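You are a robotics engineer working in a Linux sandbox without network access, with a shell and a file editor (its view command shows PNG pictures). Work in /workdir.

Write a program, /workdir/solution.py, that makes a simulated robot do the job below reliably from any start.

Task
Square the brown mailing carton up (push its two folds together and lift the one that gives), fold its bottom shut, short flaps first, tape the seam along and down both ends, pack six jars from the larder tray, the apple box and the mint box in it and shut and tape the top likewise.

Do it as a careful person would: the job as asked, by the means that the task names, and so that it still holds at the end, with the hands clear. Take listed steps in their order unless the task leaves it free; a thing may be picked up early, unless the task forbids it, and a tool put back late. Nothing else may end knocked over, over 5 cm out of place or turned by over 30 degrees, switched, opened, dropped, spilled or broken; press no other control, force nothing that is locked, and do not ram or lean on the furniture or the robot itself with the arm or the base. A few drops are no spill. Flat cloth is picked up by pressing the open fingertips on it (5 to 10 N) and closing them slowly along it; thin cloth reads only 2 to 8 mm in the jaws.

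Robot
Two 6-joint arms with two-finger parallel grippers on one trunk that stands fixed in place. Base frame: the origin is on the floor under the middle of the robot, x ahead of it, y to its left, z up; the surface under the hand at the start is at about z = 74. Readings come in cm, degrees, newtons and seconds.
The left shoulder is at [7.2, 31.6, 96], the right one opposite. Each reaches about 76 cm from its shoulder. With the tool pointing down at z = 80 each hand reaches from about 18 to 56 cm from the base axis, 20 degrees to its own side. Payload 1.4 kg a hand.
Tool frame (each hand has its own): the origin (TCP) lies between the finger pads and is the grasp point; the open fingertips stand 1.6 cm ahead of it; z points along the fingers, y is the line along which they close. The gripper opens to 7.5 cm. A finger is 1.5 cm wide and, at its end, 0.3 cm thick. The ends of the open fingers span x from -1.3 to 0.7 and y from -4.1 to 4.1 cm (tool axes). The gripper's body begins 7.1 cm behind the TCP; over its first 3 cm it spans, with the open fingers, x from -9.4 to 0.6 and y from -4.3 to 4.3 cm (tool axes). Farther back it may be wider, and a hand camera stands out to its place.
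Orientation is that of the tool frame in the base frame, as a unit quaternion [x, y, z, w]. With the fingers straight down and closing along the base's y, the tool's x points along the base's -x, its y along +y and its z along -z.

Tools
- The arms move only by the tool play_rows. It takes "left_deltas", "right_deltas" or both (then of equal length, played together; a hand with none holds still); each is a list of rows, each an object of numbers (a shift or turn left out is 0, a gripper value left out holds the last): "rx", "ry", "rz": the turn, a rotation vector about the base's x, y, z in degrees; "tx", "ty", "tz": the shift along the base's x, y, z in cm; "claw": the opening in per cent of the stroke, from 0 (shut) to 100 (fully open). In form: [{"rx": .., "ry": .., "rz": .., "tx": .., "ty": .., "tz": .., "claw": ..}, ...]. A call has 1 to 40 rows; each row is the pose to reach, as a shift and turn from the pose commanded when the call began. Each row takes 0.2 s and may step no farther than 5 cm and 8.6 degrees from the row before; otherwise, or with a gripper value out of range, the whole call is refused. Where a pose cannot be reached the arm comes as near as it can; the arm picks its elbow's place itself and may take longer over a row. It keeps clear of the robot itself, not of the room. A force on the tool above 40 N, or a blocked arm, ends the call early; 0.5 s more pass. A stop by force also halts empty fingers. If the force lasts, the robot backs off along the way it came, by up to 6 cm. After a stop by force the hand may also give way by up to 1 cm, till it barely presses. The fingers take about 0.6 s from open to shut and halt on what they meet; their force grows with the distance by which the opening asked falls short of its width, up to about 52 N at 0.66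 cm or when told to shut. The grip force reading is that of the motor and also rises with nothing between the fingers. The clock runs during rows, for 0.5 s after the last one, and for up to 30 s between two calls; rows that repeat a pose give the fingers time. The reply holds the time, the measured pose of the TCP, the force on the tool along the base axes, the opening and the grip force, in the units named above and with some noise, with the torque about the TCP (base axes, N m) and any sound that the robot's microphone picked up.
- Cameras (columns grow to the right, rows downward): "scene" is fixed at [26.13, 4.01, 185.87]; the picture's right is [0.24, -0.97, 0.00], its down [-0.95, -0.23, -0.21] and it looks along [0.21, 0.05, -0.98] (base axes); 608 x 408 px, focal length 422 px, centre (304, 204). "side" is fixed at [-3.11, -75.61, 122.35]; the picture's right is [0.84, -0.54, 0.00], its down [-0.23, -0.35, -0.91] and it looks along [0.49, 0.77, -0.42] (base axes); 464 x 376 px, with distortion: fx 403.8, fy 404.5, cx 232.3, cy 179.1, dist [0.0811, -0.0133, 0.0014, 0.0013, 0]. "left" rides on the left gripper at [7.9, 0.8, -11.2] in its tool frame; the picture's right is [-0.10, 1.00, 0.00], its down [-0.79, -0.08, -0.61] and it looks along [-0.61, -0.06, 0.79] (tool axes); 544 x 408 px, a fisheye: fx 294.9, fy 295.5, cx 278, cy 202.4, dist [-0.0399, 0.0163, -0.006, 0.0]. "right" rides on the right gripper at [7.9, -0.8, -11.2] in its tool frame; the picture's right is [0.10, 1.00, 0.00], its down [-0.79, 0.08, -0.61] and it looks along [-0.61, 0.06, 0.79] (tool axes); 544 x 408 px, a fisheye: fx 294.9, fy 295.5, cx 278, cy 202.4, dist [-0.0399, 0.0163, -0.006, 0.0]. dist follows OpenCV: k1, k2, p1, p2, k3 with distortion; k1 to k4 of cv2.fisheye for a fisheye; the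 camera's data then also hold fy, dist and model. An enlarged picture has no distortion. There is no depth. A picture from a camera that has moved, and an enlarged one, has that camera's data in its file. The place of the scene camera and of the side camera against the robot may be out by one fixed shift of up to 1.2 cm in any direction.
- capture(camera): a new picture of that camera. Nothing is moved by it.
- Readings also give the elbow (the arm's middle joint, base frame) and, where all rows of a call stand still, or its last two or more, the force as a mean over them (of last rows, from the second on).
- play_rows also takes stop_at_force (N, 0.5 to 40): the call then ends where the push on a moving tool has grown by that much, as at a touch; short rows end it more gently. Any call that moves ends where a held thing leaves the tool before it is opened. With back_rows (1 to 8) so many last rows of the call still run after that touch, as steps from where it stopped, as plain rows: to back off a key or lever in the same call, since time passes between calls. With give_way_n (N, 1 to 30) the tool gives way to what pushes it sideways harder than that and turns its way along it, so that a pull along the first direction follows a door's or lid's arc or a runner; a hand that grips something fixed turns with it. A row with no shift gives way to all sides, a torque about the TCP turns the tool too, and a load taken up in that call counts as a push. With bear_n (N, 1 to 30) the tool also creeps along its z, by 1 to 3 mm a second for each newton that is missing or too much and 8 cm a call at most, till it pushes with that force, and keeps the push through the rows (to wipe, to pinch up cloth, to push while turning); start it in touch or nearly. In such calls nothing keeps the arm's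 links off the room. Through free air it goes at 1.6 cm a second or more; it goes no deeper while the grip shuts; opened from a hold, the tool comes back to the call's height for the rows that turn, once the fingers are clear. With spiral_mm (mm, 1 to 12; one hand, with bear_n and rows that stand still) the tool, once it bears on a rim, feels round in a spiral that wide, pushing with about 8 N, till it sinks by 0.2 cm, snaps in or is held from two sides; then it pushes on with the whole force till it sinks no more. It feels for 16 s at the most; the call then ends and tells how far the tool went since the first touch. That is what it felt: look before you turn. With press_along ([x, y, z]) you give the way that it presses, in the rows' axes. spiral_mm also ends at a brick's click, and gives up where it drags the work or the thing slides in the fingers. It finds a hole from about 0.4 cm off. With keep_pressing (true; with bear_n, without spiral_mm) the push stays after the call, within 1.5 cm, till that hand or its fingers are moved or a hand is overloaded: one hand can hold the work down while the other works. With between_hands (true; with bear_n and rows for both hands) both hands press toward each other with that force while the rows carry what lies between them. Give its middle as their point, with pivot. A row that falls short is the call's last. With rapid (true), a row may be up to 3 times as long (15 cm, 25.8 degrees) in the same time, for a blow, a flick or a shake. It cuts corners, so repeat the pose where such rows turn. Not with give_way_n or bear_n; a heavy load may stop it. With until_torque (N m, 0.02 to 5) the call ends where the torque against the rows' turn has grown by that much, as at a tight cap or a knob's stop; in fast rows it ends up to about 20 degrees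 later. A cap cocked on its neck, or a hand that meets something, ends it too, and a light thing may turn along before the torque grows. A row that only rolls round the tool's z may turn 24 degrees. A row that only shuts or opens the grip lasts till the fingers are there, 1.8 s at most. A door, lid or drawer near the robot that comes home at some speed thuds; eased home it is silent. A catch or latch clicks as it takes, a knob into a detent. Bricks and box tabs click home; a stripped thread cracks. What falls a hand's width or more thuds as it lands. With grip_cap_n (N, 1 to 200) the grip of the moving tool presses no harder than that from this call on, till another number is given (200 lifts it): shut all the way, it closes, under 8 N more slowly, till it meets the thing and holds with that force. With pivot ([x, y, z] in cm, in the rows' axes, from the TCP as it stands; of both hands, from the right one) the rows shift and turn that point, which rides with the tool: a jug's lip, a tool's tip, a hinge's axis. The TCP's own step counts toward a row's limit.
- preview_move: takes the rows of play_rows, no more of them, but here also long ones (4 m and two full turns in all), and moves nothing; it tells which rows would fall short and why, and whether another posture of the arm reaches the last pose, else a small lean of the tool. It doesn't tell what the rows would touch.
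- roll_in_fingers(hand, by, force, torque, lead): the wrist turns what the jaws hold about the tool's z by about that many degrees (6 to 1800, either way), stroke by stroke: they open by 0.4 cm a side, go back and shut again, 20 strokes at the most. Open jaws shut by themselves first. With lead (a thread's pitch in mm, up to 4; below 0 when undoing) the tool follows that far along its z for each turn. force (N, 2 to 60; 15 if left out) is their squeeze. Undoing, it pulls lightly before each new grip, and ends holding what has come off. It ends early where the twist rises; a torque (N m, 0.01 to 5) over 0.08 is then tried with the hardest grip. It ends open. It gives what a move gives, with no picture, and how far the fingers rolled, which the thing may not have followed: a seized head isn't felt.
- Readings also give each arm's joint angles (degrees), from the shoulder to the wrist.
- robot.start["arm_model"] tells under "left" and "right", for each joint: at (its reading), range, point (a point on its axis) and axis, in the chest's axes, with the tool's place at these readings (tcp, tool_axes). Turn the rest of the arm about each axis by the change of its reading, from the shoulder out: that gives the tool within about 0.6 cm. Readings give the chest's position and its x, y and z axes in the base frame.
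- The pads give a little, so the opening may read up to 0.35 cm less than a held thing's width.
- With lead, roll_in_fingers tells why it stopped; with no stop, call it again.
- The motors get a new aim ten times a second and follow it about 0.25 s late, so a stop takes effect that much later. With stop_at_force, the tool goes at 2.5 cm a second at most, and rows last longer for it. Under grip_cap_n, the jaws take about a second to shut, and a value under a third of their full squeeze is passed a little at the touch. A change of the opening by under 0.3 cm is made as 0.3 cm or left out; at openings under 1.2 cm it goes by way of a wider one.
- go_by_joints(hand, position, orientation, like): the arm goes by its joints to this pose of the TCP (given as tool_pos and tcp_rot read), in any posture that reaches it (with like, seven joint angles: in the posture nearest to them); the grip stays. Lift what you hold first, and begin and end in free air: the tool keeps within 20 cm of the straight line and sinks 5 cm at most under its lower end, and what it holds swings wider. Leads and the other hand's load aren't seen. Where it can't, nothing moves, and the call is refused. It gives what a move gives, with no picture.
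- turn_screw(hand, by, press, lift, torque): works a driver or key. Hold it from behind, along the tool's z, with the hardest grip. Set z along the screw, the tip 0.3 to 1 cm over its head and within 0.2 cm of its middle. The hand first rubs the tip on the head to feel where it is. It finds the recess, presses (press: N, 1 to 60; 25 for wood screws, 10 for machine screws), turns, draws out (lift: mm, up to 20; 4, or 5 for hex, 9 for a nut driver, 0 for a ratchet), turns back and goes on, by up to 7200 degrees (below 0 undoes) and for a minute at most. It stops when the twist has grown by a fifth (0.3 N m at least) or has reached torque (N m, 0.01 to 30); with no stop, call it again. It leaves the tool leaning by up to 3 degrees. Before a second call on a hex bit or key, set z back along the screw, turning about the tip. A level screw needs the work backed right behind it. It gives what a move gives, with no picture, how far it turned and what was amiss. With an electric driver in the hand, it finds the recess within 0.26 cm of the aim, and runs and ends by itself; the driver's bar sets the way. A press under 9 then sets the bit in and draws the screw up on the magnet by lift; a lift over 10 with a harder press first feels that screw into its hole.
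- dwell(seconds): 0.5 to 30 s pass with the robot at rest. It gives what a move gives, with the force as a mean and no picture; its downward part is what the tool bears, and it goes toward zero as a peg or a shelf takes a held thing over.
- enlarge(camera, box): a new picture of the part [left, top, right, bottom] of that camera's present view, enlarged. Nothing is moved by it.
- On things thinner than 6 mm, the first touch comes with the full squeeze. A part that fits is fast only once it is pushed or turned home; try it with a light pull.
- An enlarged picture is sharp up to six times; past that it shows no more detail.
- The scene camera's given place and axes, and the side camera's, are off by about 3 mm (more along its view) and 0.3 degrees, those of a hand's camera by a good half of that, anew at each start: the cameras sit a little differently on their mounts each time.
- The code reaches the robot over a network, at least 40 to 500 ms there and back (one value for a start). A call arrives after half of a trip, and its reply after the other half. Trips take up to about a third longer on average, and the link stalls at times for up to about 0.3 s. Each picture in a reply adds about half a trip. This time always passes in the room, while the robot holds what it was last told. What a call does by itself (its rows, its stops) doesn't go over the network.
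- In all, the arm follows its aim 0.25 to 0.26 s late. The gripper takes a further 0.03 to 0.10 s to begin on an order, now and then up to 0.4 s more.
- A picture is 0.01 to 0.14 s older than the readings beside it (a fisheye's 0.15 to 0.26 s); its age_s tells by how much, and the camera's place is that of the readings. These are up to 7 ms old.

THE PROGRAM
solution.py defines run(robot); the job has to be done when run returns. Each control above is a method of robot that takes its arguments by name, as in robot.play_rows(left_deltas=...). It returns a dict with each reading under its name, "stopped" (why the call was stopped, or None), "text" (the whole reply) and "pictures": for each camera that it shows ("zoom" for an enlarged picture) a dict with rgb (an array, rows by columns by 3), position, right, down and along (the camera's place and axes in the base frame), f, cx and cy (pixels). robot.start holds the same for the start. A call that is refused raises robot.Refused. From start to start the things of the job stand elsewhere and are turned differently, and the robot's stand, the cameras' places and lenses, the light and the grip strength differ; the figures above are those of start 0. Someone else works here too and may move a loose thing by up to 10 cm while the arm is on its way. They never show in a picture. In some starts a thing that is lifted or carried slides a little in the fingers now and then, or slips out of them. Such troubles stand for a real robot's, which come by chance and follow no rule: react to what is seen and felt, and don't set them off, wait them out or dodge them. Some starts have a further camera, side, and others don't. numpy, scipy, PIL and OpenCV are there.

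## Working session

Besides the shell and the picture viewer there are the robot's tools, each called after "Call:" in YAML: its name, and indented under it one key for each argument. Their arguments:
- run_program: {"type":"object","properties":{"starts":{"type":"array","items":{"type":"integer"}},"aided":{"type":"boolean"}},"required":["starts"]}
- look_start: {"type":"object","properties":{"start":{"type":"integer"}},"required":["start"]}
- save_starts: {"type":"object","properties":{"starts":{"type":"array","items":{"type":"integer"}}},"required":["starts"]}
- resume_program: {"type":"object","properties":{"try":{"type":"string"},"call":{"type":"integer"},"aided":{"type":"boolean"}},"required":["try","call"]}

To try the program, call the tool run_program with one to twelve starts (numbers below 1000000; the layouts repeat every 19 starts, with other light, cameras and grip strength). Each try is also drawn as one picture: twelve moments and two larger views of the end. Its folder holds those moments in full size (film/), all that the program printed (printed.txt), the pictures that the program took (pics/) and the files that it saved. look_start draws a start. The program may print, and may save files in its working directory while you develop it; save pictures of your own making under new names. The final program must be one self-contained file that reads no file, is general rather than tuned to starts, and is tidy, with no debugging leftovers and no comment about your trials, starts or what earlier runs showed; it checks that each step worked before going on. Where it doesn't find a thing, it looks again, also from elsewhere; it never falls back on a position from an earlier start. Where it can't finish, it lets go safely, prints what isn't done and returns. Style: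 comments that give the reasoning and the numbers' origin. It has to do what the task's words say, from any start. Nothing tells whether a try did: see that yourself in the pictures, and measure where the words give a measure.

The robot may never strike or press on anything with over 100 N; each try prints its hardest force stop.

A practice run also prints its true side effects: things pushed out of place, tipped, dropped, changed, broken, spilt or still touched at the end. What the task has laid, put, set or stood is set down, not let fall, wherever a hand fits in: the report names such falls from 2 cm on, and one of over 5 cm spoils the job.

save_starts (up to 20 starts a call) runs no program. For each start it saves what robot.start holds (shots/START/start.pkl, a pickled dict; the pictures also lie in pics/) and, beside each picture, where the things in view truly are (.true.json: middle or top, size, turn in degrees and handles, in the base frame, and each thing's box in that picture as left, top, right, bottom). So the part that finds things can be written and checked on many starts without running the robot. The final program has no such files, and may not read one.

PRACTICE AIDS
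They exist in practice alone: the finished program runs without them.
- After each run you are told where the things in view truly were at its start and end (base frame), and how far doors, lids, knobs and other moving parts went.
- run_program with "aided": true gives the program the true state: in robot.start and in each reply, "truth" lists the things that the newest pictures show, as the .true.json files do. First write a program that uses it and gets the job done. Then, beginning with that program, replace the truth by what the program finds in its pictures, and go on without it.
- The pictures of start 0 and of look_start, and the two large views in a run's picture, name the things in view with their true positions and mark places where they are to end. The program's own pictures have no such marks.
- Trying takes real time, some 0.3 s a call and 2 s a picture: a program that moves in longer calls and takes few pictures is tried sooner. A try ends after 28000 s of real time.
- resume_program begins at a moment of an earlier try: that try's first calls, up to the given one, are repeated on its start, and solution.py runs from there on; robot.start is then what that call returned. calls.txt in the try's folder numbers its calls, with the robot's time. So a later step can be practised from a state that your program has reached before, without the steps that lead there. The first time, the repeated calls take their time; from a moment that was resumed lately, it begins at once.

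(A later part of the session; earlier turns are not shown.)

```bash
cd /workdir && cat src/a_base.py src/b_robot.py
```

```text
import math

import cv2
import numpy as np
from scipy import ndimage, optimize
from scipy.spatial.transform import Rotation

TABLE = 74.0
EX, EY, EZ = np.eye(3)
SIDES = ("left", "right")

# The carton, outside: long and short walls, their height, and the flaps (half a short wall).
LONG, WIDE, DEEP, FLAP, CARD = 22.0, 15.0, 9.6, 7.5, 0.35
FLAT_LONG, FLAT_WIDE = LONG + WIDE + 0.1, DEEP + 2 * FLAP + 0.2


class Failed(Exception):
    """A step did not work and cannot be mended."""


# ------------------------------------------------------------------ geometry

def vec(*a):
    return np.array(a, float)


def unit(v):
    v = np.asarray(v, float)
    return v / np.linalg.norm(v)


def rot(axis, deg):
    return Rotation.from_rotvec(unit(axis) * math.radians(deg)).as_matrix()


def rotvec(R):
    """Rotation vector in degrees."""
    return np.degrees(Rotation.from_matrix(R).as_rotvec())


def from_rotvec(v):
    return Rotation.from_rotvec(np.radians(v)).as_matrix()


def heading(v):
    return math.degrees(math.atan2(v[1], v[0]))


def level(deg):
    return vec(math.cos(math.radians(deg)), math.sin(math.radians(deg)), 0)


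def wrap(a, period=360.0):
    return (a + period / 2) % period - period / 2


class Pose:
    """A rigid frame: origin p and axes R (columns)."""

    def __init__(self, p=(0, 0, 0), R=None):
        self.p = np.array(p, float)
        self.R = np.eye(3) if R is None else np.array(R, float)

    def __matmul__(self, other):
        return Pose(self.p + self.R @ other.p, self.R @ other.R)

    def __call__(self, *pts):
        pts = np.array(pts[0] if len(pts) == 1 else pts, float)
        return pts @ self.R.T + self.p

    def inv(self):
        return Pose(-self.R.T @ self.p, self.R.T)

    def shifted(self, v):
        return Pose(self.p + v, self.R)

    def turned(self, axis, deg, about=None):
        about = self.p if about is None else about
        Q = rot(axis, deg)
        return Pose(about + Q @ (self.p - about), Q @ self.R)

    def toward(self, other, t):
        return Pose(self.p + t * (other.p - self.p), from_rotvec(t * rotvec(other.R @ self.R.T)) @ self.R)

    def gap(self, other):
        """Distance (cm) and angle (degrees) to another pose."""
        return np.linalg.norm(other.p - self.p), np.linalg.norm(rotvec(other.R @ self.R.T))


def tool_axes(z, x):
    """Tool axes with the fingers along z and the camera side as near to x as can be."""
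    z = unit(z)
    x = unit(np.asarray(x, float) - z * np.dot(x, z))
    return np.column_stack([x, np.cross(z, x), z])


def down(yaw=0.0, lean=0.0):
    """Fingers down, the camera behind them as seen along the heading yaw; lean tips them toward that heading."""
    return rot(EZ, yaw) @ rot(EY, -lean) @ np.diag([-1.0, 1.0, -1.0])


# ---------------------------------------------------------------- kinematics
# Link lengths as robot.start["arm_model"] gives them with the arm turned to its zero posture.
SHOULDER_Z, SHOULDER_OUT, UPPER = 96.0, 2.0, 26.4
FORE, FORE_BEND = math.hypot(24.5, 6.0), math.degrees(math.atan2(6.0, 24.5))
WRIST, WRIST_TO_TCP = 7.4, vec(4.4, 0, 16.63)
LIMITS = np.array([[-148, 173], [-88, 118], [2, 175], [-88, 88], [2, 178], [-118, 118]], float)


def hand_sign(side):
    return 1.0 if side == "left" else -1.0


def arm_frames(side, q):
    """Shoulder, elbow, wrist-pitch and wrist-centre points and the tool's pose at the joint angles q."""
    s = hand_sign(side)
    R = rot(EZ, -s * q[0])
    shoulder = vec(6, 30 * s, SHOULDER_Z) + R @ vec(SHOULDER_OUT, 0, 0)
    R = R @ rot(EY, q[1])
    elbow = shoulder + R @ vec(0, 0, UPPER)
    R = R @ rot(EY, q[2] - 90)
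    pitch = elbow + R @ vec(24.5, 0, 6.0)
    R = R @ rot(EY, q[3])
    centre = pitch + R @ vec(WRIST, 0, 0)
    R = R @ rot(EZ, s * (q[4] - 90)) @ rot(EX, -s * q[5]) @ rot(EY, 90)
    return shoulder, elbow, pitch, centre, Pose(centre + R @ WRIST_TO_TCP, R)


def solve_arm(side, pose):
    """Joint angles for a tool pose and their least room (degrees) to a limit; the room is negative out of reach."""
    s = hand_sign(side)
    w = pose.p - pose.R @ WRIST_TO_TCP - vec(6, 30 * s, SHOULDER_Z)
    yaw = heading(w)
    R = rot(EZ, -yaw) @ pose.R
    z = R[:, 2]
    tilt = math.degrees(math.atan2(-z[2], z[0]))
    if tilt < -120:
        tilt += 360
    swing = math.degrees(math.asin(np.clip(z[1], -1, 1)))
    x = (rot(EY, tilt) @ rot(EZ, swing)).T @ R[:, 0]
    roll = math.degrees(math.atan2(x[1], -x[2]))
    r = math.hypot(w[0], w[1]) - SHOULDER_OUT - WRIST * math.cos(math.radians(tilt))
    h = w[2] + WRIST * math.sin(math.radians(tilt))
    d = math.hypot(r, h)
    short = max(d - (UPPER + FORE), 0.0)
    d = min(max(d, 2.0), UPPER + FORE - 1e-6)
    inner = math.degrees(math.acos((UPPER ** 2 + FORE ** 2 - d * d) / (2 * UPPER * FORE)))
    lift = math.degrees(math.atan2(r, h) - math.acos((UPPER ** 2 + d * d - FORE ** 2) / (2 * UPPER * d)))
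    bend = 180 - inner + FORE_BEND
    q = vec(-s * yaw, lift, bend, tilt - lift - bend + 90, 90 + s * swing, -s * roll)
    # A nearly straight elbow is a limit too: 12 degrees from straight is counted as none to spare.
    room = min(np.min(q - LIMITS[:, 0]), np.min(LIMITS[:, 1] - q), 168 - inner - 10 * short)
    return q, room


# ------------------------------------------------------------------- cameras

class View:
    """One picture with the data of its camera."""

    def __init__(self, pic):
        self.rgb = np.asarray(pic["rgb"])
        self.pose = Pose(pic["position"], Rotation.from_matrix(
            np.column_stack([pic["right"], pic["down"], pic["along"]])).as_matrix())
        self.f = vec(pic["f"], pic.get("fy", pic["f"]))
        self.c = vec(pic["cx"], pic["cy"])
        self.model = pic.get("model")
        self.dist = np.array(pic.get("dist", np.zeros(5)), float)

    def _bend(self, n):
        r2 = np.sum(n * n, -1, keepdims=True)
        k = self.dist
        if self.model == "fisheye":
            r = np.sqrt(r2) + 1e-9
            t = np.arctan(r)
            return n / r * t * (1 + t * t * (k[0] + t * t * (k[1] + t * t * (k[2] + t * t * k[3]))))
        if self.model:
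            x, y = n[..., :1], n[..., 1:]
            skew = np.concatenate([2 * k[2] * x * y + k[3] * (r2 + 2 * x * x),
                                   k[2] * (r2 + 2 * y * y) + 2 * k[3] * x * y], -1)
            return n * (1 + r2 * (k[0] + r2 * (k[1] + r2 * k[4]))) + skew
        return n

    def pixel(self, pts):
        """Pixel (column, row; whole numbers at pixel middles) of base-frame points."""
        c = (np.asarray(pts, float) - self.pose.p) @ self.pose.R
        return self._bend(c[..., :2] / np.maximum(c[..., 2:], 1e-3)) * self.f + self.c - 0.5

    def ray(self, px):
        want = (np.asarray(px, float) + 0.5 - self.c) / self.f
        n = want
        if self.model == "fisheye":
            k, d = self.dist, np.linalg.norm(want, axis=-1, keepdims=True) + 1e-9
            t = d
            for _ in range(8):
                t = d / (1 + t * t * (k[0] + t * t * (k[1] + t * t * (k[2] + t * t * k[3]))))
            n = want / d * np.tan(np.minimum(t, 1.55))
        elif self.model:
            for _ in range(8):
                n = n + want - self._bend(n)
        return np.concatenate([n, np.ones_like(n[..., :1])], -1) @ self.pose.R.T

    def at_height(self, px, z):
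        d = self.ray(px)
        return self.pose.p + d * ((z - self.pose.p[2]) / d[..., 2])[..., None]


# -------------------------------------------------------------------- motion

class ArmModel:
    """Where a tool truly is at given joint readings.

    Its 14 numbers: six joint offsets, the shift and the tilt of the arm's foot, and the shift of the camera on its mount.
    """
    USUAL = np.r_[0, 0.4, np.zeros(8), -0.9, np.zeros(3)]
    SPREAD = np.r_[0.4, 0.4, 0.5, 2.5, 2.0, 2.5, 1.5, 1.5, 0.4, 0.3, 0.3, 0.18, 0.18, 0.18]
    GIVE = vec(0, 0.25, 0.7, 3.3, 5.0, 0)   # degrees that each joint yields behind its motor for 1 kg at 1 m
    MASSES = (1.2, 1.0, 0.7, 0.9)           # kg: upper arm, forearm, wrist, hand

    def __init__(self, side, numbers=None):
        self.side = side
        self.numbers = self.USUAL.copy() if numbers is None else numbers
        foot, tilt = vec(6, 30 * hand_sign(side), 92), from_rotvec([*self.numbers[9:11], 0])
        self.foot = Pose(foot - tilt @ foot + self.numbers[6:9], tilt)
        self.mount = Pose(self.numbers[11:14])

    def offsets(self, q, load=None):
        shoulder, elbow, pitch, centre, tool = arm_frames(self.side, q)
        points = [(shoulder + elbow) / 2, (elbow + pitch) / 2, (pitch + centre) / 2, centre + 7 * tool.R[:, 2]]
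        weights = list(zip(points, self.MASSES)) + ([(tool(load[0]), load[1])] if load else [])
        s = hand_sign(self.side)
        across = level(90 - s * q[0])
        joints = ((1, shoulder, across), (2, elbow, across), (3, pitch, across),
                  (4, centre, s * np.cross(unit(centre - pitch), across)))
        torque = np.zeros(6)
        for k, origin, axis in joints:
            torque[k] = np.cross(sum(m * (p - origin) for p, m in weights[min(k - 1, 3):]), -EZ) @ axis / 100
        return self.numbers[:6] + self.GIVE * torque

    def true_pose(self, q, read, load=None):
        bent = arm_frames(self.side, q + self.offsets(q, load))[-1]
        return self.foot @ bent @ arm_frames(self.side, q)[-1].inv() @ read

    def joints_for(self, pose, load=None):
        q = solve_arm(self.side, self.foot.inv() @ pose)[0]
        return q - self.offsets(q, load)


class Arm:
    """One arm: aim and at are true poses, told and read are the same in the motors' terms."""

    def __init__(self, side, reply):
        self.side, self.model, self.load = side, ArmModel(side), None
        self.take(reply)
        self.aim, self.told, self.claw = self.at, self.read, 100.0

    def take(self, reply):
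        s = self.side
        self.q = np.delete(np.array(reply[s + "_joint angles"], float), 2)
        self.read = Pose(reply[s + "_tool_pos"], Rotation.from_quat(reply[s + "_tcp_rot"]).as_matrix())
        self.at = self.model.true_pose(self.q, self.read, self.load)
        self.force = np.array(reply[s + "_ft_force"], float)
        self.gap = float(reply[s + "_finger_gap"])
        self.grip = float(reply[s + "_finger_force"])

    def refit(self, model=None, load=None):
        """Takes up a new model or load; the arm stays where it is."""
        self.model, self.load = model or self.model, load
        self.at = self.model.true_pose(self.q, self.read, load)
        self.aim = self.model.true_pose(self.q, self.told, load)

    def command(self, pose):
        q = np.clip(self.model.joints_for(pose, self.load), LIMITS[:, 0] + 0.5, LIMITS[:, 1] - 0.5)
        return arm_frames(self.side, q)[-1]

    def room(self, pose):
        """Degrees to the nearest joint limit at this true pose."""
        q = self.model.joints_for(pose, self.load)
        return min(solve_arm(self.side, self.model.foot.inv() @ pose)[1], np.min(q - LIMITS[:, 0]), np.min(LIMITS[:, 1] - q))


class Rig:
    """The robot, driven by true poses in the scene camera's frame."""

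    def __init__(self, robot):
        self.robot = robot
        self.arms = {s: Arm(s, robot.start) for s in SIDES}
        self.left, self.right = self.arms["left"], self.arms["right"]
        self.scene_drop = 0.0
        self.scene = View(robot.start["pictures"]["scene"])

    def call(self, name, **args):
        reply = getattr(self.robot, name)(**args)
        if "left_tool_pos" in reply:
            for arm in self.arms.values():
                arm.take(reply)
        return reply

    def play(self, tracks, **options):
        """Plays equally long lists of (pose, claw), one a hand; tells why it stopped early, if it did."""
        n = len(next(iter(tracks.values())))
        for i in range(0, n, 40):
            args, ends = dict(options), {}
            for side, track in tracks.items():
                arm, rows = self.arms[side], []
                for pose, claw in track[i:i + 40]:
                    ends[side] = told = arm.command(pose)
                    d = np.r_[told.p - arm.told.p, rotvec(told.R @ arm.told.R.T), claw]
                    rows.append({k: float(v) for k, v in zip(("tx", "ty", "tz", "rx", "ry", "rz", "claw"), d)})
                args[side + "_deltas"] = rows
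            stopped = self.call("play_rows", **args)["stopped"]
            for side, track in tracks.items():
                arm = self.arms[side]
                (arm.aim, arm.claw), arm.told = track[i:i + 40][-1], ends[side]
                if stopped:
                    arm.aim, arm.told = arm.at, arm.read
            if stopped:
                return stopped
        return None

    def move(self, left=None, right=None, claw=None, step=3.0, turn=7.0, hold=0, **options):
        """Straight moves through a pose or a list of poses; two hands pass their n-th poses together."""
        goals = {s: g if isinstance(g, list) else [g] for s, g in zip(SIDES, (left, right)) if g is not None}
        legs = max(len(g) for g in goals.values())
        claws = claw if isinstance(claw, dict) else {s: claw for s in goals}
        tracks = {s: [] for s in goals}
        last = {s: self.arms[s].aim for s in goals}
        for k in range(legs):
            nxt = {s: g[min(k, len(g) - 1)] for s, g in goals.items()}
            gaps = [last[s].gap(nxt[s]) for s in goals]
            n = max(1, math.ceil(max(max(d / step, a / turn) for d, a in gaps)))
            for s in goals:
                c = self.arms[s].claw if claws.get(s) is None else claws[s]
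                tracks[s] += [(last[s].toward(nxt[s], (i + 1) / n), c) for i in range(n)]
            last = nxt
        for track in tracks.values():
            track += track[-1:] * hold
        return self.play(tracks, **options)

    def _placed(self, camera, picture):
        view = View(picture)
        if camera in SIDES:
            arm = self.arms[camera]
            view.pose = arm.at @ arm.model.mount @ arm.read.inv() @ view.pose
        elif camera == "scene":
            view.pose = view.pose.shifted(-self.scene_drop * EZ)
        return view

    def look(self, camera="scene"):
        return self._placed(camera, self.call("capture", camera=camera)["pictures"][camera])

    def zoom(self, camera, box):
        reply = self.call("enlarge", camera=camera, box=[int(round(b)) for b in box])
        return self._placed(camera, reply["pictures"]["zoom"])

    def close_up(self, point, half):
        """An enlarged scene picture that shows at least half cm round the point."""
        size = vec(*self.scene.rgb.shape[1::-1])
        reach = half * self.scene.f[0] / ((point - self.scene.pose.p) @ self.scene.pose.R[:, 2])
        reach = size * min(reach / size[1], 0.5)
        middle = np.clip(self.scene.pixel(point), reach, size - reach)
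        return self.zoom("scene", [*(middle - reach), *(middle + reach)])
```

```bash
cd /workdir && cat src/c_see.py src/d_calib.py src/e_job.py src/dev.py exp/e6.py; cat build.sh last.sh off.py
```

```text
# ---------------------------------------------------------------- perception

def blur(a, sigma):
    return cv2.GaussianBlur(a, (0, 0), sigma)


def disc(radius):
    n = 2 * max(1, int(round(radius))) + 1
    return cv2.getStructuringElement(cv2.MORPH_ELLIPSE, (n, n))


def pick(image, px, mode=cv2.INTER_LINEAR):
    """The image's values at an array of pixels of any shape."""
    flat = np.ascontiguousarray(px, np.float32).reshape(-1, 2)
    n = len(flat)
    flat = np.pad(flat, ((0, -n % 1024), (0, 0))).reshape(-1, 1024, 2)
    out = cv2.remap(image, flat, None, mode)
    return out.reshape((-1,) + image.shape[2:])[:n].reshape(px.shape[:-1] + image.shape[2:])


def sample(view, pts, mask=None):
    """Colours of base-frame points in a view, and which of them it shows."""
    px = view.pixel(pts)
    if mask is None:
        mask = np.pad(np.ones(np.subtract(view.rgb.shape[:2], 4), np.uint8), 2)
    seen = (pick(mask, px, cv2.INTER_NEAREST) > 0) & ((pts - view.pose.p) @ view.pose.R[:, 2] > 1)
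    return pick(view.rgb, px).astype(np.float32), seen


def grid(frame, xs, ys, res):
    """Points of a frame's x-y plane laid out as a map: x up, y to the left."""
    X, Y = np.meshgrid(np.arange(xs[1], xs[0], -res), np.arange(ys[1], ys[0], -res), indexing="ij")
    return frame(np.stack([X, Y, np.zeros_like(X)], -1))


class BenchMap(View):
    """Enlarged scene pictures joined into one that looks straight down from the scene camera's place."""
    RES = 0.15
    XS, YS = (12.0, 88.0), (-72.0, 68.0)

    def __init__(self, tiles):
        self.points = grid(Pose((0, 0, TABLE)), self.XS, self.YS, self.RES)
        total, weight = 0.0, 0.0
        for tile in tiles:
            colours, seen = sample(tile, self.points)
            w = cv2.distanceTransform(seen.astype(np.uint8), cv2.DIST_L2, 3)
            total, weight = total + colours * w[..., None], weight + w
        self.seen = weight > 0
        eye = tiles[0].pose.p
        View.__init__(self, dict(
            rgb=(total / np.maximum(weight, 1e-3)[..., None]).round().astype(np.uint8), position=eye,
            right=-EY, down=-EX, along=-EZ, f=(eye[2] - TABLE) / self.RES,
            cx=(self.YS[1] - eye[1]) / self.RES + 0.5, cy=(self.XS[1] - eye[0]) / self.RES + 0.5))


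def map_bench(rig):
    """Covers the bench with enlarged scene pictures of about 0.13 cm a pixel."""
    scene = rig.look("scene")
    height, width = scene.rgb.shape[:2]
    px = scene.pixel(grid(Pose((0, 0, TABLE)), (18, 80), (-64, 58), 3.0)).reshape(-1, 2)
    px = px[np.all((px > 0) & (px < (width, height)), axis=1)]
    size = np.minimum(1.0, 0.13 * scene.f[0] / (scene.pose.p[2] - TABLE)) * vec(width, height)
    low, high = px.min(0), px.max(0)
    steps = [np.linspace(low[k], max(low[k], high[k] - size[k]), 1 + math.ceil(max(0, high[k] - low[k] - size[k]) / (size[k] - 6)))
             for k in (0, 1)]
    tiles = []
    for u in steps[0]:
        for v in steps[1]:
            corner = np.minimum(vec(u, v), vec(width, height) - size)
            if np.all((px >= corner) & (px <= corner + size), axis=1).sum() > 3:
                tiles.append(rig.zoom("scene", [*corner, *(corner + size)]))
    return BenchMap(tiles)


def place(x, y, yaw, z=TABLE):
    return Pose((x, y, z), rot(EZ, yaw))


def log_colours(rgb):
    """Logarithms, so that a step between two colours is as strong in dim light as in bright."""
    return np.log(np.asarray(rgb, np.float32) + 8)


def find_flat_carton(bench):
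    """The flat carton's frame (x toward its top flaps, y toward its left fold) by its outline, creases and two slots."""
    res, best = 0.2, (-np.inf, None)

    def score_map(frame, half):
        pts = grid(frame, (-half, half), (-half - 6, half + 6), res)
        img = blur(log_colours(sample(bench, pts)[0]), 0.8)
        across, along = (np.minimum(np.linalg.norm(g, axis=-1), 0.06) for g in np.gradient(img, axis=(0, 1)))
        grey = img.mean(-1)
        slot = np.clip(np.minimum(np.roll(grey, 4, 1), np.roll(grey, -4, 1)) - grey, 0, 0.4)
        crease = np.clip(np.minimum(np.roll(grey, 4, 0), np.roll(grey, -4, 0)) - grey, -0.05, 0.08)

        def line(image, x, y, dx, dy):
            mean = cv2.blur(image, (max(1, round(dy / res)), max(1, round(dx / res))))
            return ndimage.shift(mean, (x / res, y / res), order=0)

        total = 0.0
        for s in (-1, 1):
            total = (total + np.log(0.01 + line(across, s * FLAT_WIDE / 2, 0, 0, FLAT_LONG - 2))
                     + np.log(0.01 + line(along, 0, s * FLAT_LONG / 2, FLAT_WIDE - 2, 0))
                     + np.log(0.03 + line(slot, s * 8.7, FLAT_LONG / 2 - WIDE - 0.1, 6, 0))
                     + np.log(0.07 + line(crease, s * DEEP / 2, 0, 0, FLAT_LONG - 2)))
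        k = np.unravel_index(np.argmax(total), total.shape)
        return total[k], Pose(pts[k], frame.R)

    for yaw in np.arange(-40, 40.1, 2.0):
        best = max(best, score_map(place(43, 0, yaw, TABLE + 1.1), 36), key=lambda b: b[0])
    rough = best[1]
    for turn in np.arange(-1.5, 1.6, 0.5):
        best = max(best, score_map(rough.turned(EZ, turn), 16), key=lambda b: b[0])
    return place(*best[1].p[:2], heading(best[1].R[:, 0])), best[0]


# --------------------------------------------------------------- calibration

def grain(rgb, valid, sigma):
    """The wood's pattern without light and shade: a band pass, scaled to even contrast."""
    g, k = log_colours(rgb.mean(-1)), valid.astype(np.float32)
    d = (blur(g * k, sigma) / (blur(k, sigma) + 1e-4) - blur(g * k, 3 * sigma) / (blur(k, 3 * sigma) + 1e-4)) * k
    return d / np.sqrt(blur(d * d, 5 * sigma) / (blur(k, 5 * sigma) + 1e-3) + 0.006 ** 2)


def beside_fingers(view):
    """Mask of a hand picture without the black gripper and the lens's dark corners."""
    dark = cv2.morphologyEx((view.rgb.max(-1) < 60).astype(np.uint8), cv2.MORPH_OPEN, np.ones((7, 7), np.uint8))
    mask = 1 - cv2.dilate(dark, np.ones((15, 15), np.uint8))
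    mask[300:] = mask[:3] = mask[:, :3] = mask[:, -3:] = 0
    return mask


def locate_camera(bench, bare, view, pivot):
    """A hand camera's true pose, found by laying its picture of the bench over the map; None if they don't match."""
    res, first = bench.RES, view.pose
    col, row = bench.pixel(vec(*(first.p + 10 * first.R[:, 2])[:2], TABLE)).astype(int)
    part = (slice(max(row - 200, 0), row + 200), slice(max(col - 200, 0), col + 200))
    pts, rgb, known = bench.points[part], bench.rgb[part].astype(np.float32), bare[part]
    near = np.linalg.norm(pts[..., :2] - first.p[:2], axis=-1) < 1.3 * (first.p[2] - TABLE)
    mask = beside_fingers(view)

    # The error is mostly a turn about the fingertips: try each yaw, and let a shift stand in for the tilt.
    wood, best = np.pad(grain(rgb[::2, ::2], known[::2, ::2], 1.0), 14), (-np.inf, None)
    for yaw in np.arange(-9, 9.1, 1.5):
        view.pose = first.turned(EZ, yaw, pivot)
        colours, seen = sample(view, pts[::2, ::2], mask)
        match = cv2.matchTemplate(wood, grain(colours, seen & near[::2, ::2], 1.0), cv2.TM_CCORR)
        shift = (14 - np.array(np.unravel_index(match.argmax(), match.shape))) * 2 * res
        best = max(best, (match.max(), view.pose.shifted(vec(*shift, 0))), key=lambda b: b[0])
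    view.pose = best[1]

    # Gauss-Newton on all six freedoms; places that don't correlate (things, shadows) lose their weight.
    for sigma, skip, rounds in ((1.5, 2, 8), (1.0, 2, 6), (1.2, 1, 5)):
        p, k, n = pts[::skip, ::skip], known[::skip, ::skip], near[::skip, ::skip]
        a = grain(rgb[::skip, ::skip], k, sigma)
        for _ in range(rounds):
            colours, seen = sample(view, p, mask)
            b = grain(colours, seen & n & k, sigma)
            use = cv2.erode((seen & n & k).astype(np.uint8), np.ones((5, 5), np.uint8)) > 0
            alike = (blur(a * b, 8 * sigma) / np.sqrt(blur(a * a, 8 * sigma) * blur(b * b, 8 * sigma) + 1e-3))[use]
            if use.sum() < 1000:
                return None
            weight = np.clip(alike, 0, 1) ** 3 / (1 + (a - b)[use] ** 2)
            slope = -np.stack(np.gradient((a + b) / 2), -1)[use] / (res * skip)
            ray = p[use] - view.pose.p
            normal = np.column_stack([slope, -(slope * ray[:, :2]).sum(1) / ray[:, 2]])
            J = np.hstack([normal, np.radians(np.cross(ray, normal))])
            change = 1.3 * np.linalg.solve(J.T @ (J * weight[:, None]) + np.eye(6), J.T @ (weight * (b - a)[use]))
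            view.pose = Pose(view.pose.p + change[:3], from_rotvec(change[3:]) @ view.pose.R)
    good = (alike > 0.6).sum() > 8000 and np.abs(change).max() < 0.04
    return view.pose if good else None


def fit_arms(shots, nadir):
    """Both arms' models and the map's scale from (side, joints, read tool pose, read camera pose, true camera pose)."""
    def misfits(x):
        models = {s: ArmModel(s, ArmModel.USUAL + x[14 * k:14 * k + 14] * ArmModel.SPREAD) for k, s in enumerate(SIDES)}
        rows = []
        for side, q, read, camera, found in shots:
            guess = models[side].true_pose(q, read) @ models[side].mount @ read.inv() @ camera
            place_ = nadir + (1 + 0.006 * x[28]) * (guess.p - nadir)
            rows.append(np.r_[(found.p - place_) / 0.07, rotvec(found.R @ guess.R.T) / 0.15])
        return models, np.array(rows)

    x = np.zeros(29)
    for loss in ("linear", "cauchy"):
        x = optimize.least_squares(lambda v: np.r_[misfits(v)[1].ravel(), v], x, loss=loss, f_scale=2.5, max_nfev=8).x
    models, rows = misfits(x)
    return models, 0.006 * x[28], np.sqrt((rows ** 2).mean(1))


# Looks for the left arm (the right one mirrors them): place, heading, lean, and turns about the tool's x and z.
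CALIBRATION_LOOKS = (((38, 44, 96), 45, 15, 10, 0), ((52, 36, 94), -25, 25, -15, -20), ((54, 20, 93), 10, 15, 15, -35),
                     ((46, 16, 95), -45, 25, 0, 15), ((32, 18, 91), -10, 0, -15, -45), ((30, 30, 97), 0, 20, 20, 55),
                     ((44, 40, 92), 15, 5, -20, 50), ((28, 44, 93), 50, 5, 0, -40))


def calibrate(rig, bench, bare):
    """The motors' readings are some degrees off: measure both arms against the scene camera's map."""
    shots = []
    for rise in (0.0, 2.5):
        for (x, y, z), yaw, lean, swing, roll in CALIBRATION_LOOKS:
            goals = {}
            for side in SIDES:
                s = hand_sign(side)
                goals[side] = Pose((x - rise, s * y, z + rise), down(s * yaw, lean) @ rot(EX, s * swing) @ rot(EZ, s * roll))
            rig.move(**goals, step=4.5, turn=8.2, hold=1)
            for side, arm in rig.arms.items():
                view = rig.look(side)
                camera = arm.read @ (arm.at @ arm.model.mount).inv() @ view.pose
                found = locate_camera(bench, bare, view, arm.at.p)
                if found is not None:
                    shots.append((side, arm.q, arm.read, camera, found))
        models, scale, misfit = fit_arms(shots, vec(*bench.pose.p[:2], TABLE))
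        good = [sum(shot[0] == side and m < 2.5 for shot, m in zip(shots, misfit)) for side in SIDES]
        if min(good) >= 4:
            break
    else:
        raise Failed("the hand cameras could not be matched with the scene camera")
    for side, arm in rig.arms.items():
        arm.refit(models[side])
    # A map that came out too large was taken from lower down than the camera's data say.
    rig.scene_drop = (bench.pose.p[2] - TABLE) * scale / (1 + scale)
    bench.pose = bench.pose.shifted(-rig.scene_drop * EZ)
    return good, misfit


# ----------------------------------------------------------------- the job

TIP = vec(-0.3, 0, 1.6)     # middle of the shut fingertips in the tool's frame


def tip_at(point, R):
    return Pose(point - R @ TIP, R)


PARK = {s: Pose((14, 56 * hand_sign(s), 98), down(60 * hand_sign(s))) for s in SIDES}


class Job:
    def __init__(self, robot):
        self.rig = Rig(robot)

    def survey(self):
        rig = self.rig
        rig.move(**PARK, step=4.5, turn=8.2)
        bench = map_bench(rig)
        flat, _ = find_flat_carton(bench)
        inside = np.abs(flat.inv()(bench.points))
        bare = bench.seen & ((inside[..., 0] > FLAT_WIDE / 2 + 3) | (inside[..., 1] > FLAT_LONG / 2 + 3))
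        print(calibrate(rig, bench, bare), rig.scene_drop, [a.model.numbers for a in rig.arms.values()])
        self.flat, _ = find_flat_carton(bench)
        self.bench = bench


# ---- dev helpers
import pickle, os, time, sys, io
np.set_printoptions(precision=2, suppress=True, linewidth=200)
NCALL = [0]
_call = Rig.call
def _counted(self, name, **a):
    r = _call(self, name, **a)
    NCALL[0] += 1
    if r.get('stopped'): print('  [%d] %s STOPPED: %s' % (NCALL[0], name, r['stopped'][:90]))
    if name == 'play_rows':
        for l in r['text'].split('\n'):
            if l.split(':')[0].split('_')[0] not in ('left','right','time','chest position','chest axes') and l.strip() and 'joints allow' not in l and not l.startswith('stop'): print('  [%d] |' % NCALL[0], l[:300])
    if 'truth' in r: Rig.truth = r['truth']
    if 'time' in r: Rig.time = r['time']
    return r
Rig.call = _counted
Rig.truth = []; Rig.time = 0
_play = Rig.play
def _checked(self, tracks, **o):
    for s, tr in tracks.items():
        rooms = [self.arms[s].room(p) for p, c in tr]
        if min(rooms) < 0.5:
            k = int(np.argmin(rooms)); print('  [%d] LIMIT %s room %.1f at row %d/%d' % (NCALL[0] + 1, s, rooms[k], k, len(tr)), tr[k][0].p, self.arms[s].model.joints_for(tr[k][0]).round(0))
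    return _play(self, tracks, **o)
Rig.play = _checked
def show(rig, tag, sides=SIDES):
    for s in sides:
        a = rig.arms[s]
        print('[%d] %s %s aim' % (NCALL[0], tag, s[0]), a.aim.p.round(1), 'err', a.at.p - a.aim.p, rotvec(a.at.R @ a.aim.R.T).round(1), 'F', a.force.round(0), 'gap', a.gap, 'q', a.q.round(0).astype(int))
def truth(name, t=None):
    return [x for x in (t or Rig.truth) if x['name'] == name]
def tshow(tag=''):
    o = []
    for x in Rig.truth:
        n = x['name'].replace('brown mailing carton', 'C')
        if 'now' in x: o.append('%s=%.0f' % (n[2:].replace(' flap','').replace(' bottom','B').replace(' top','T').replace(' wall','W'), x['now']))
        elif n in ('C', 'red tape gun'): o.append('%s %s yaw %.0f tilt %s' % (n, x['centre'], x['yaw'], x.get('tilt')))
    print('[%d] T %s:' % (NCALL[0], tag), '; '.join(sorted(o)))
def save(name, v):
    cv2.imwrite(name + '.png', cv2.cvtColor(v.rgb if isinstance(v, View) else v, cv2.COLOR_RGB2BGR))
NSNAP = [0]
def snap(rig, p, half=22, cams=('scene', 'side'), tag=''):
    for cam in cams:
        if cam in SIDES: z = rig.look(cam)
        elif cam == 'scene': z = rig.close_up(np.array(p, float), half)
        else:
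            v = getattr(rig, 'sideview', None)
            if v is None: continue
            c = v.pixel(p); h = half * v.f[0] / np.linalg.norm(v.pose.p - p)
            H, W = v.rgb.shape[:2]
            hw, hh = min(h * W / H, W / 2), min(h, H / 2)
            c = np.clip(c, [hw, hh], [W - hw, H - hh])
            z = rig.zoom(cam, [c[0] - hw, c[1] - hh, c[0] + hw, c[1] + hh])
        save('s%02d_%s_%s' % (NSNAP[0], tag, cam), z); NSNAP[0] += 1
    tshow(tag)
def _plain(o):
    if isinstance(o, (Pose, View, Arm, ArmModel, Rig, Job)) or type(o).__module__ == Pose.__module__ and hasattr(o, '__dict__') and not isinstance(o, type):
        return ('__obj__', type(o).__name__, {k: _plain(v) for k, v in o.__dict__.items() if k not in ('robot', 'left', 'right') or not isinstance(o, Rig)})
    if isinstance(o, dict): return {k: _plain(v) for k, v in o.items()}
    if isinstance(o, list): return [_plain(v) for v in o]
    if isinstance(o, tuple): return tuple(_plain(v) for v in o)
    return o
def _live(o):
    if isinstance(o, tuple) and len(o) == 3 and isinstance(o[0], str) and o[0] == '__obj__':
        c = globals()[o[1]]; x = c.__new__(c); x.__dict__.update({k: _live(v) for k, v in o[2].items()}); return x
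    if isinstance(o, dict): return {k: _live(v) for k, v in o.items()}
    if isinstance(o, list): return [_live(v) for v in o]
    if isinstance(o, tuple): return tuple(_live(v) for v in o)
    return o
def checkpoint(job, name):
    job.rig.call('dwell', seconds=0.5)
    pickle.dump((NCALL[0], _plain(job)), open('ck_%s.pkl' % name, 'wb'))
    print('CHECKPOINT', name, 'call', NCALL[0], 'time', Rig.time)
def begin(robot, run=None, name=None):
    if run is None:
        job = Job(robot)
        if 'side' in robot.start['pictures']: job.rig.sideview = View(robot.start['pictures']['side'])
        return job
    NCALL[0], o = pickle.load(open('/workdir/runs/%s/ck_%s.pkl' % (run, name), 'rb'))
    job = _live(o); rig = job.rig
    rig.robot = robot; rig.left, rig.right = rig.arms['left'], rig.arms['right']
    if 'truth' in robot.start: Rig.truth = robot.start['truth']
    return job
def jacobian(side, q):
    T0 = arm_frames(side, q)[-1]; J = np.zeros((6, 6))
    for k in range(6):
        d = np.zeros(6); d[k] = 0.01; T = arm_frames(side, q + d)[-1]
        J[:, k] = np.r_[(T.p - T0.p) / 100, np.radians(rotvec(T.R @ T0.R.T))] / math.radians(0.01)
    return J

def tframe():
    t = truth('brown mailing carton inside')[0]
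    return place(t['top'][0], t['top'][1], t['yaw'] + 90) @ Pose((4.2, -7.5, 0))
def theta():
    w = [x['now'] if 'back' not in x['name'] else 180 - x['now'] for x in Rig.truth if 'wall' in x['name']]
    return round(w[0], 1) if w else None
def run(robot):
    job=begin(robot,'006_start2','a'); rig=job.rig
    off=job.flat.p-tframe().p
    h=18.5
    def hands(F,kind,ll,lz,rl,rz,gap):
        if kind=='x':
            RL,RR=down(90,ll),down(-90,rl); c=vec(0.65,0,1.6)
            return F@Pose(vec(0,h+gap,lz)-RL@c,RL),F@Pose(vec(0,-h-gap,rz)-RR@c,RR)
        return F@tip_at(vec(0,h+0.3+gap,lz),rot(EX,-ll)@down(0,0)),F@tip_at(vec(0,-h-0.3-gap,rz),rot(EX,rl)@down(0,0))
    for kind,ll,lz,rl,rz in (('y',20,0.25,20,0.3),('y',28,0.3,35,0.8),('x',0,0.25,0,0.25)):
        F=tframe().shifted(off); print('trial',kind,ll,lz,rl,rz,F.p,heading(F.R[:,0]))
        L,R=hands(F,kind,ll,lz,rl,rz,1.0)
        if kind=='x': F=F@Pose((0,-0.0,0))
        rig.move(left=L.shifted(9*EZ),right=R.shifted(9*EZ),claw=0 if kind=='y' else 50)
        rig.move(left=L,right=R,step=1.5)
        G=dict(zip(SIDES,hands(F,kind,ll,lz,rl,rz,0))); rig.move(**G,step=0.4)
        C={s:G[s] for s in SIDES}; y=F.R[:,1]
        for d,up in ((1.0,0),(2.5,0.5),(4,1.0),(5.5,1.0),(7,1.0),(8.5,1),(10,1)):
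            for it in range(2):
                for s,a in rig.arms.items():
                    want=G[s].shifted(EZ*up*(s=='right')); e=want.p-a.at.p; e-=y*(e@y)
                    p=C[s].p+0.8*e; p+=y*((want.p-p)@y-hand_sign(s)*d)
                    C[s]=Pose(p,from_rotvec(0.8*rotvec(want.R@a.at.R.T))@C[s].R)
                st=rig.move(**C,step=0.3,turn=2)
                if st: break
            o=[]
            for s,a in rig.arms.items():
                t=F.inv()@a.at; o.append('%s tip %s lean %.0f F %s'%(s[0],t(TIP).round(1),math.degrees(math.asin(t.R[1,2])),(F.R.T@a.force).round(0)))
            print(d,up,*o,theta())
            if st or theta()>3 or abs(rig.right.force@y)>29: break
        snap(rig,F(0,0,5),cams=('side',))
        if theta()>3: break
        rig.move(**G,step=0.6); rig.move(left=L,right=R); rig.move(left=L.shifted(9*EZ),right=R.shifted(9*EZ))
#!/bin/bash
# build.sh exp/file.py : dev build
cd /workdir; cat src/[a-z]_*.py src/dev.py $1 > solution.py; python3 -m py_compile solution.py
#!/bin/bash
# last.sh [cols] [width] [glob]: montage of the snaps of the newest run
d=$(ls -d /workdir/runs/* | sort | tail -1); python3 /workdir/mont.py /workdir/v.png ${1:-3} ${2:-464} $d/${3:-s[0-9]*}.png; echo $d
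import glob,pickle
for f in sorted(glob.glob('/workdir/src/[a-z]_*.py')): exec(open(f).read())
np.set_printoptions(precision=2, suppress=True, linewidth=200)
def mkview(d):
    v=View.__new__(View); v.__dict__.update(d); v.pose=Pose(*d['pose']); return v
def save(name, v):
    cv2.imwrite(name, cv2.cvtColor(v.rgb if isinstance(v, View) else v, cv2.COLOR_RGB2BGR))
def loadpic(path):
    import json
    d=json.load(open(path+'.json')); d['rgb']=cv2.cvtColor(cv2.imread(path+'.png'),cv2.COLOR_BGR2RGB); return View(d)
def ortho(v,z,x0,x1,y0,y1,res):
    X,Y=np.meshgrid(np.arange(x1,x0,-res),np.arange(y1,y0,-res),indexing='ij')
    P=np.stack([X,Y,np.full_like(X,z)],-1)
    px=v.pixel(P).astype(np.float32)
    ok=(((P-v.pose.p)@v.pose.R)[...,2]>1)&(px[...,0]>=0)&(px[...,1]>=0)&(px[...,0]<v.rgb.shape[1]-1)&(px[...,1]<v.rgb.shape[0]-1)
    return cv2.remap(v.rgb,px[...,0],px[...,1],cv2.INTER_LINEAR)*ok[...,None].astype(np.uint8),ok
def mkbench(d):
    b=BenchMap.__new__(BenchMap); b.__dict__.update(d); b.pose=Pose(*d['pose']); b.points=grid(Pose((0,0,TABLE)),b.XS,b.YS,b.RES); return b
def benches():
    import json
    for f in sorted(glob.glob('/workdir/runs/005*/data.pkl'))+sorted(glob.glob('/workdir/runs/004*/data.pkl')):
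        s=int(f.split('start')[1].split('/')[0]); D=pickle.load(open(f,'rb'))
        b=mkbench(D['map']) if 'map' in D else BenchMap([mkview(t) for t in D['tiles']])
        yield s,b,json.load(open(f'/workdir/shots/{s%19}/pics/000_scene.true.json'))['things']
```

View /workdir/start0/pics/000_scene.png

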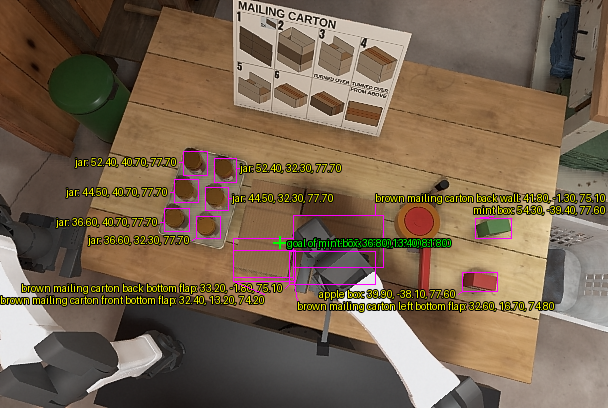

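View /workdir/start0/pics/000_side.png

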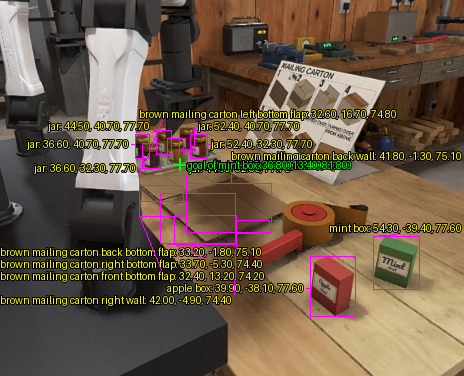

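```bash
cd /workdir && ls runs pics shots/2/pics; cat runs/009*/printed.txt; python3 -c "
import json
for t in json.load(open('shots/2/pics/000_scene.true.json'))['things']: print(t)
"
```

```text
pics:

runs:
002_start0
003_start12
004_start12
004_start18
004_start6
005_start19
005_start20
005_start21
005_start22
005_start27
005_start28
005_start29
005_start32
006_start2
007_start2
008_start2
009_start2

shots/2/pics:
000_left.json
000_left.png
000_left.true.json
000_right.json
000_right.png
000_right.true.json
000_scene.json
000_scene.png
000_scene.true.json
000_side.json
000_side.png
000_side.true.json
trial y 20 0.25 20 0.3 [40.42 -6.51 74.  ] -19.999999999999996
1.0 0 l tip [ 0.1 18.4  0.2] lean -19 F [-4.  2. -0.] r tip [ -0.2 -18.5   0.2] lean 19 F [-0. -2.  2.] 2.0
2.5 0.5 l tip [ 0.  18.3  0.1] lean -18 F [-3.  7.  1.] r tip [ -0.1 -18.3   0.5] lean 19 F [ 0. -7. -0.] 2.0
4 1.0 l tip [ 0.  18.1  0. ] lean -18 F [-3. 12.  4.] r tip [ -0.2 -18.1   1. ] lean 19 F [  1. -11.  -1.] 2.0
5.5 1.0 l tip [ 0.  17.9 -0. ] lean -18 F [-2. 18.  7.] r tip [ -0.3 -18.    0.8] lean 18 F [  0. -17.  -1.] 2.0
7 1.0 l tip [-0.  17.7 -0. ] lean -18 F [ 2. 25. 14.] r tip [ -0.1 -17.8   0.8] lean 18 F [  1. -24.  -0.] 2.0
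8.5 1 l tip [-0.  17.5 -0. ] lean -18 F [ 2. 29. 14.] r tip [ -0.2 -17.7   0.6] lean 18 F [ -1. -29.  -2.] 2.0
  [50] play_rows STOPPED: stopped in row 5 (left hand): the force on the tool passed its limit at 43 N (the readings
10 1 l tip [-0.1 18.3 -0.2] lean -15 F [1. 2. 2.] r tip [ -0.2 -18.8   0.3] lean 13 F [ 1. -2.  0.] 2.0
[51] T : C [42.4, 0.2, 74.2] yaw -111 tilt 0; backW=178; leftB=0; leftW=2; rightB=-0; rightT=-0; rightW=2
trial y 28 0.3 35 0.8 [40.57 -6.33 74.  ] -21.0
1.0 0 l tip [ 0.1 18.4  0.5] lean -27 F [ 3. 10. 12.] r tip [ -0.1 -18.    0.8] lean 34 F [  3. -22.  25.] 2.0
  [60] play_rows STOPPED: stopped in row 3 (right hand): the force on the tool passed its limit at 43 N (the reading
2.5 0.5 l tip [-0.  18.7  0.5] lean -26 F [-1.  2.  4.] r tip [ -0.2 -18.1   0.8] lean 33 F [-1. -3.  4.] 2.0
[61] T : C [42.9, 0.7, 74.5] yaw -111 tilt 2; backW=178; leftB=0; leftT=0; leftW=2; rightB=0; rightW=2
trial x 0 0.25 0 0.25 [40.77 -6.03 74.  ] -21.0
1.0 0 l tip [ 0.1 19.1  0.2] lean 1 F [-0.  2. -0.] r tip [ -0.1 -19.3   0.1] lean -1 F [ 0. -5.  5.] 2.0
  [70] LIMIT right room -1.0 at row 5/6 [ 34.9  -21.61  76.51] [  7.  19. 140.  17.  87. 119.]
  [71] LIMIT right room -0.3 at row 0/2 [ 34.97 -21.64  76.7 ] [  6.  18. 141.  16.  86. 118.]
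2.5 0.5 l tip [ 0.  19.   0.1] lean 2 F [2. 8. 2.] r tip [ -0.2 -19.2   0.5] lean -1 F [ 2. -7. -3.] 2.0
  [72] LIMIT right room -1.7 at row 5/6 [ 35.76 -20.34  77.47] [  8.  18. 139.  16.  84. 120.]
  [73] LIMIT right room -0.9 at row 0/2 [ 35.9  -20.39  77.65] [  7.  17. 140.  16.  82. 119.]
4 1.0 l tip [-0.  18.7  0. ] lean 2 F [-3. 12.  4.] r tip [ -0.1 -19.1   0.9] lean -1 F [ -1. -12.  -1.] 2.1
  [74] LIMIT right room -2.6 at row 5/6 [ 36.65 -19.07  78.09] [  8.  17. 139.  14.  80. 121.]
  [75] LIMIT right room -1.7 at row 0/2 [ 36.84 -19.15  78.26] [  7.  17. 140.  13.  79. 120.]
5.5 1.0 l tip [-0.  18.5  0.1] lean 1 F [-2. 17.  6.] r tip [ -0.3 -19.    0.9] lean -2 F [  1. -16.  -1.] 2.2
  [76] LIMIT right room -3.1 at row 5/6 [ 37.75 -17.89  78.75] [  8.  18. 139.  11.  77. 121.]
  [77] LIMIT right room -2.5 at row 0/2 [ 37.88 -17.94  78.95] [  7.  17. 139.  10.  76. 121.]
7 1.0 l tip [-0.1 18.3 -0. ] lean 2 F [-3. 23. 11.] r tip [ -0.3 -18.9   0.7] lean -2 F [  2. -20.  -1.] 2.3
  [78] LIMIT right room -4.2 at row 5/6 [ 38.75 -16.67  79.55] [  9.  18. 139.   8.  74. 122.]
  [79] LIMIT right room -3.9 at row 0/2 [ 38.85 -16.7   79.77] [  8.  17. 139.   8.  72. 122.]
8.5 1 l tip [-0.1 18.1 -0. ] lean 2 F [-1. 26. 12.] r tip [ -0.1 -18.8   0.8] lean -2 F [  1. -26.   1.] 3.5
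[80] T : C [42.8, 0.7, 74.2] yaw -111 tilt 0; backW=177; leftB=0; leftT=0; leftW=4; rightT=0; rightW=4
{'name': 'brown mailing carton', 'centre': [42.4, 0.3, 74.2], 'size': [22.0, 9.6, 0.4], 'yaw': -110.0, 'tilt': 0, 'foot_top_z': [74.0, 74.3]}
{'name': 'jar', 'centre': [57.4, 30.7, 77.7], 'size': [5.0, 5.0, 6.6], 'yaw': -90.0, 'tilt': 0, 'foot_top_z': [74.4, 81.0], 'box': [150, 257, 174, 275]}
{'name': 'brown mailing carton inside', 'top': [38.4, 1.7, 81.8], 'size': [20.8, 13.8], 'yaw': -110.0}
{'name': 'jar', 'centre': [57.4, 22.3, 77.7], 'size': [5.0, 5.0, 6.6], 'yaw': -81.0, 'tilt': 0, 'foot_top_z': [74.4, 81.0], 'box': [170, 234, 194, 252]}
{'name': 'jar', 'centre': [49.5, 30.7, 77.7], 'size': [5.0, 5.0, 6.6], 'yaw': -81.0, 'tilt': 0, 'foot_top_z': [74.4, 81.0], 'box': [171, 274, 194, 292]}
{'name': 'jar', 'centre': [49.5, 22.3, 77.7], 'size': [5.0, 5.0, 6.6], 'yaw': -99.0, 'tilt': 0, 'foot_top_z': [74.4, 81.0], 'box': [191, 251, 213, 269]}
{'name': 'jar', 'centre': [41.6, 30.7, 77.7], 'size': [5.0, 5.0, 6.6], 'yaw': -99.0, 'tilt': 0, 'foot_top_z': [74.4, 81.0], 'box': [192, 292, 214, 311]}
{'name': 'jar', 'centre': [41.6, 22.3, 77.7], 'size': [5.0, 5.0, 6.6], 'yaw': -90.0, 'tilt': 0, 'foot_top_z': [74.4, 81.0], 'box': [212, 269, 233, 287]}
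{'name': 'apple box', 'centre': [43.8, -51.8, 77.6], 'size': [5.6, 3.4, 7.2], 'yaw': -102.0, 'tilt': 0, 'foot_top_z': [74.0, 81.2], 'box': [360, 74, 384, 102]}
{'name': 'mint box', 'centre': [56.1, -49.3, 77.6], 'size': [5.6, 3.4, 7.2], 'yaw': -58.0, 'tilt': 0, 'foot_top_z': [74.0, 81.2], 'box': [330, 56, 344, 85]}
{'name': 'brown mailing carton back bottom flap', 'centre': [29.1, -10.8, 75.1], 'handles': [[25.0, -13.1, 75.1]], 'moves': 'turns', 'axis': [-0.35, -0.94, 0.0], 'pivot': [32.6, -12.1, 75.1], 'now': 0.0, 'shut_open': [90.0, 0.0], 'box': [291, 191, 364, 247]}
{'name': 'brown mailing carton back wall', 'centre': [37.1, -13.8, 75.1], 'moves': 'turns', 'axis': [-0.94, 0.35, 0.0], 'pivot': [33.3, -24.1, 74.9], 'now': 178.0, 'shut_open': [90.0, 0.0], 'box': [274, 179, 349, 226]}
{'name': 'brown mailing carton right bottom flap', 'centre': [28.2, -14.2, 74.4], 'handles': [[26.2, -10.9, 74.4]], 'moves': 'turns', 'axis': [0.35, 0.94, -0.03], 'pivot': [31.8, -15.5, 74.4], 'now': -0.0, 'shut_open': [90.0, 0.0]}
{'name': 'brown mailing carton right wall', 'centre': [35.9, -17.1, 74.4], 'moves': 'turns', 'axis': [-0.94, 0.35, 0.0], 'pivot': [38.5, -10.0, 74.3], 'now': 2.0, 'shut_open': [90.0, 0.0]}
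{'name': 'brown mailing carton back top flap', 'centre': [45.2, -16.8, 75.1], 'handles': [[48.0, -17.8, 75.1]], 'moves': 'turns', 'axis': [0.35, 0.94, 0.0], 'pivot': [41.7, -15.5, 75.1], 'now': 0.0, 'shut_open': [90.0, 0.0], 'box': [263, 170, 291, 198]}
{'name': 'brown mailing carton right top flap', 'centre': [43.6, -19.9, 74.4], 'handles': [[46.4, -21.0, 74.4]], 'moves': 'turns', 'axis': [-0.35, -0.94, 0.03], 'pivot': [40.1, -18.6, 74.4], 'now': -0.0, 'shut_open': [90.0, 0.0]}
```

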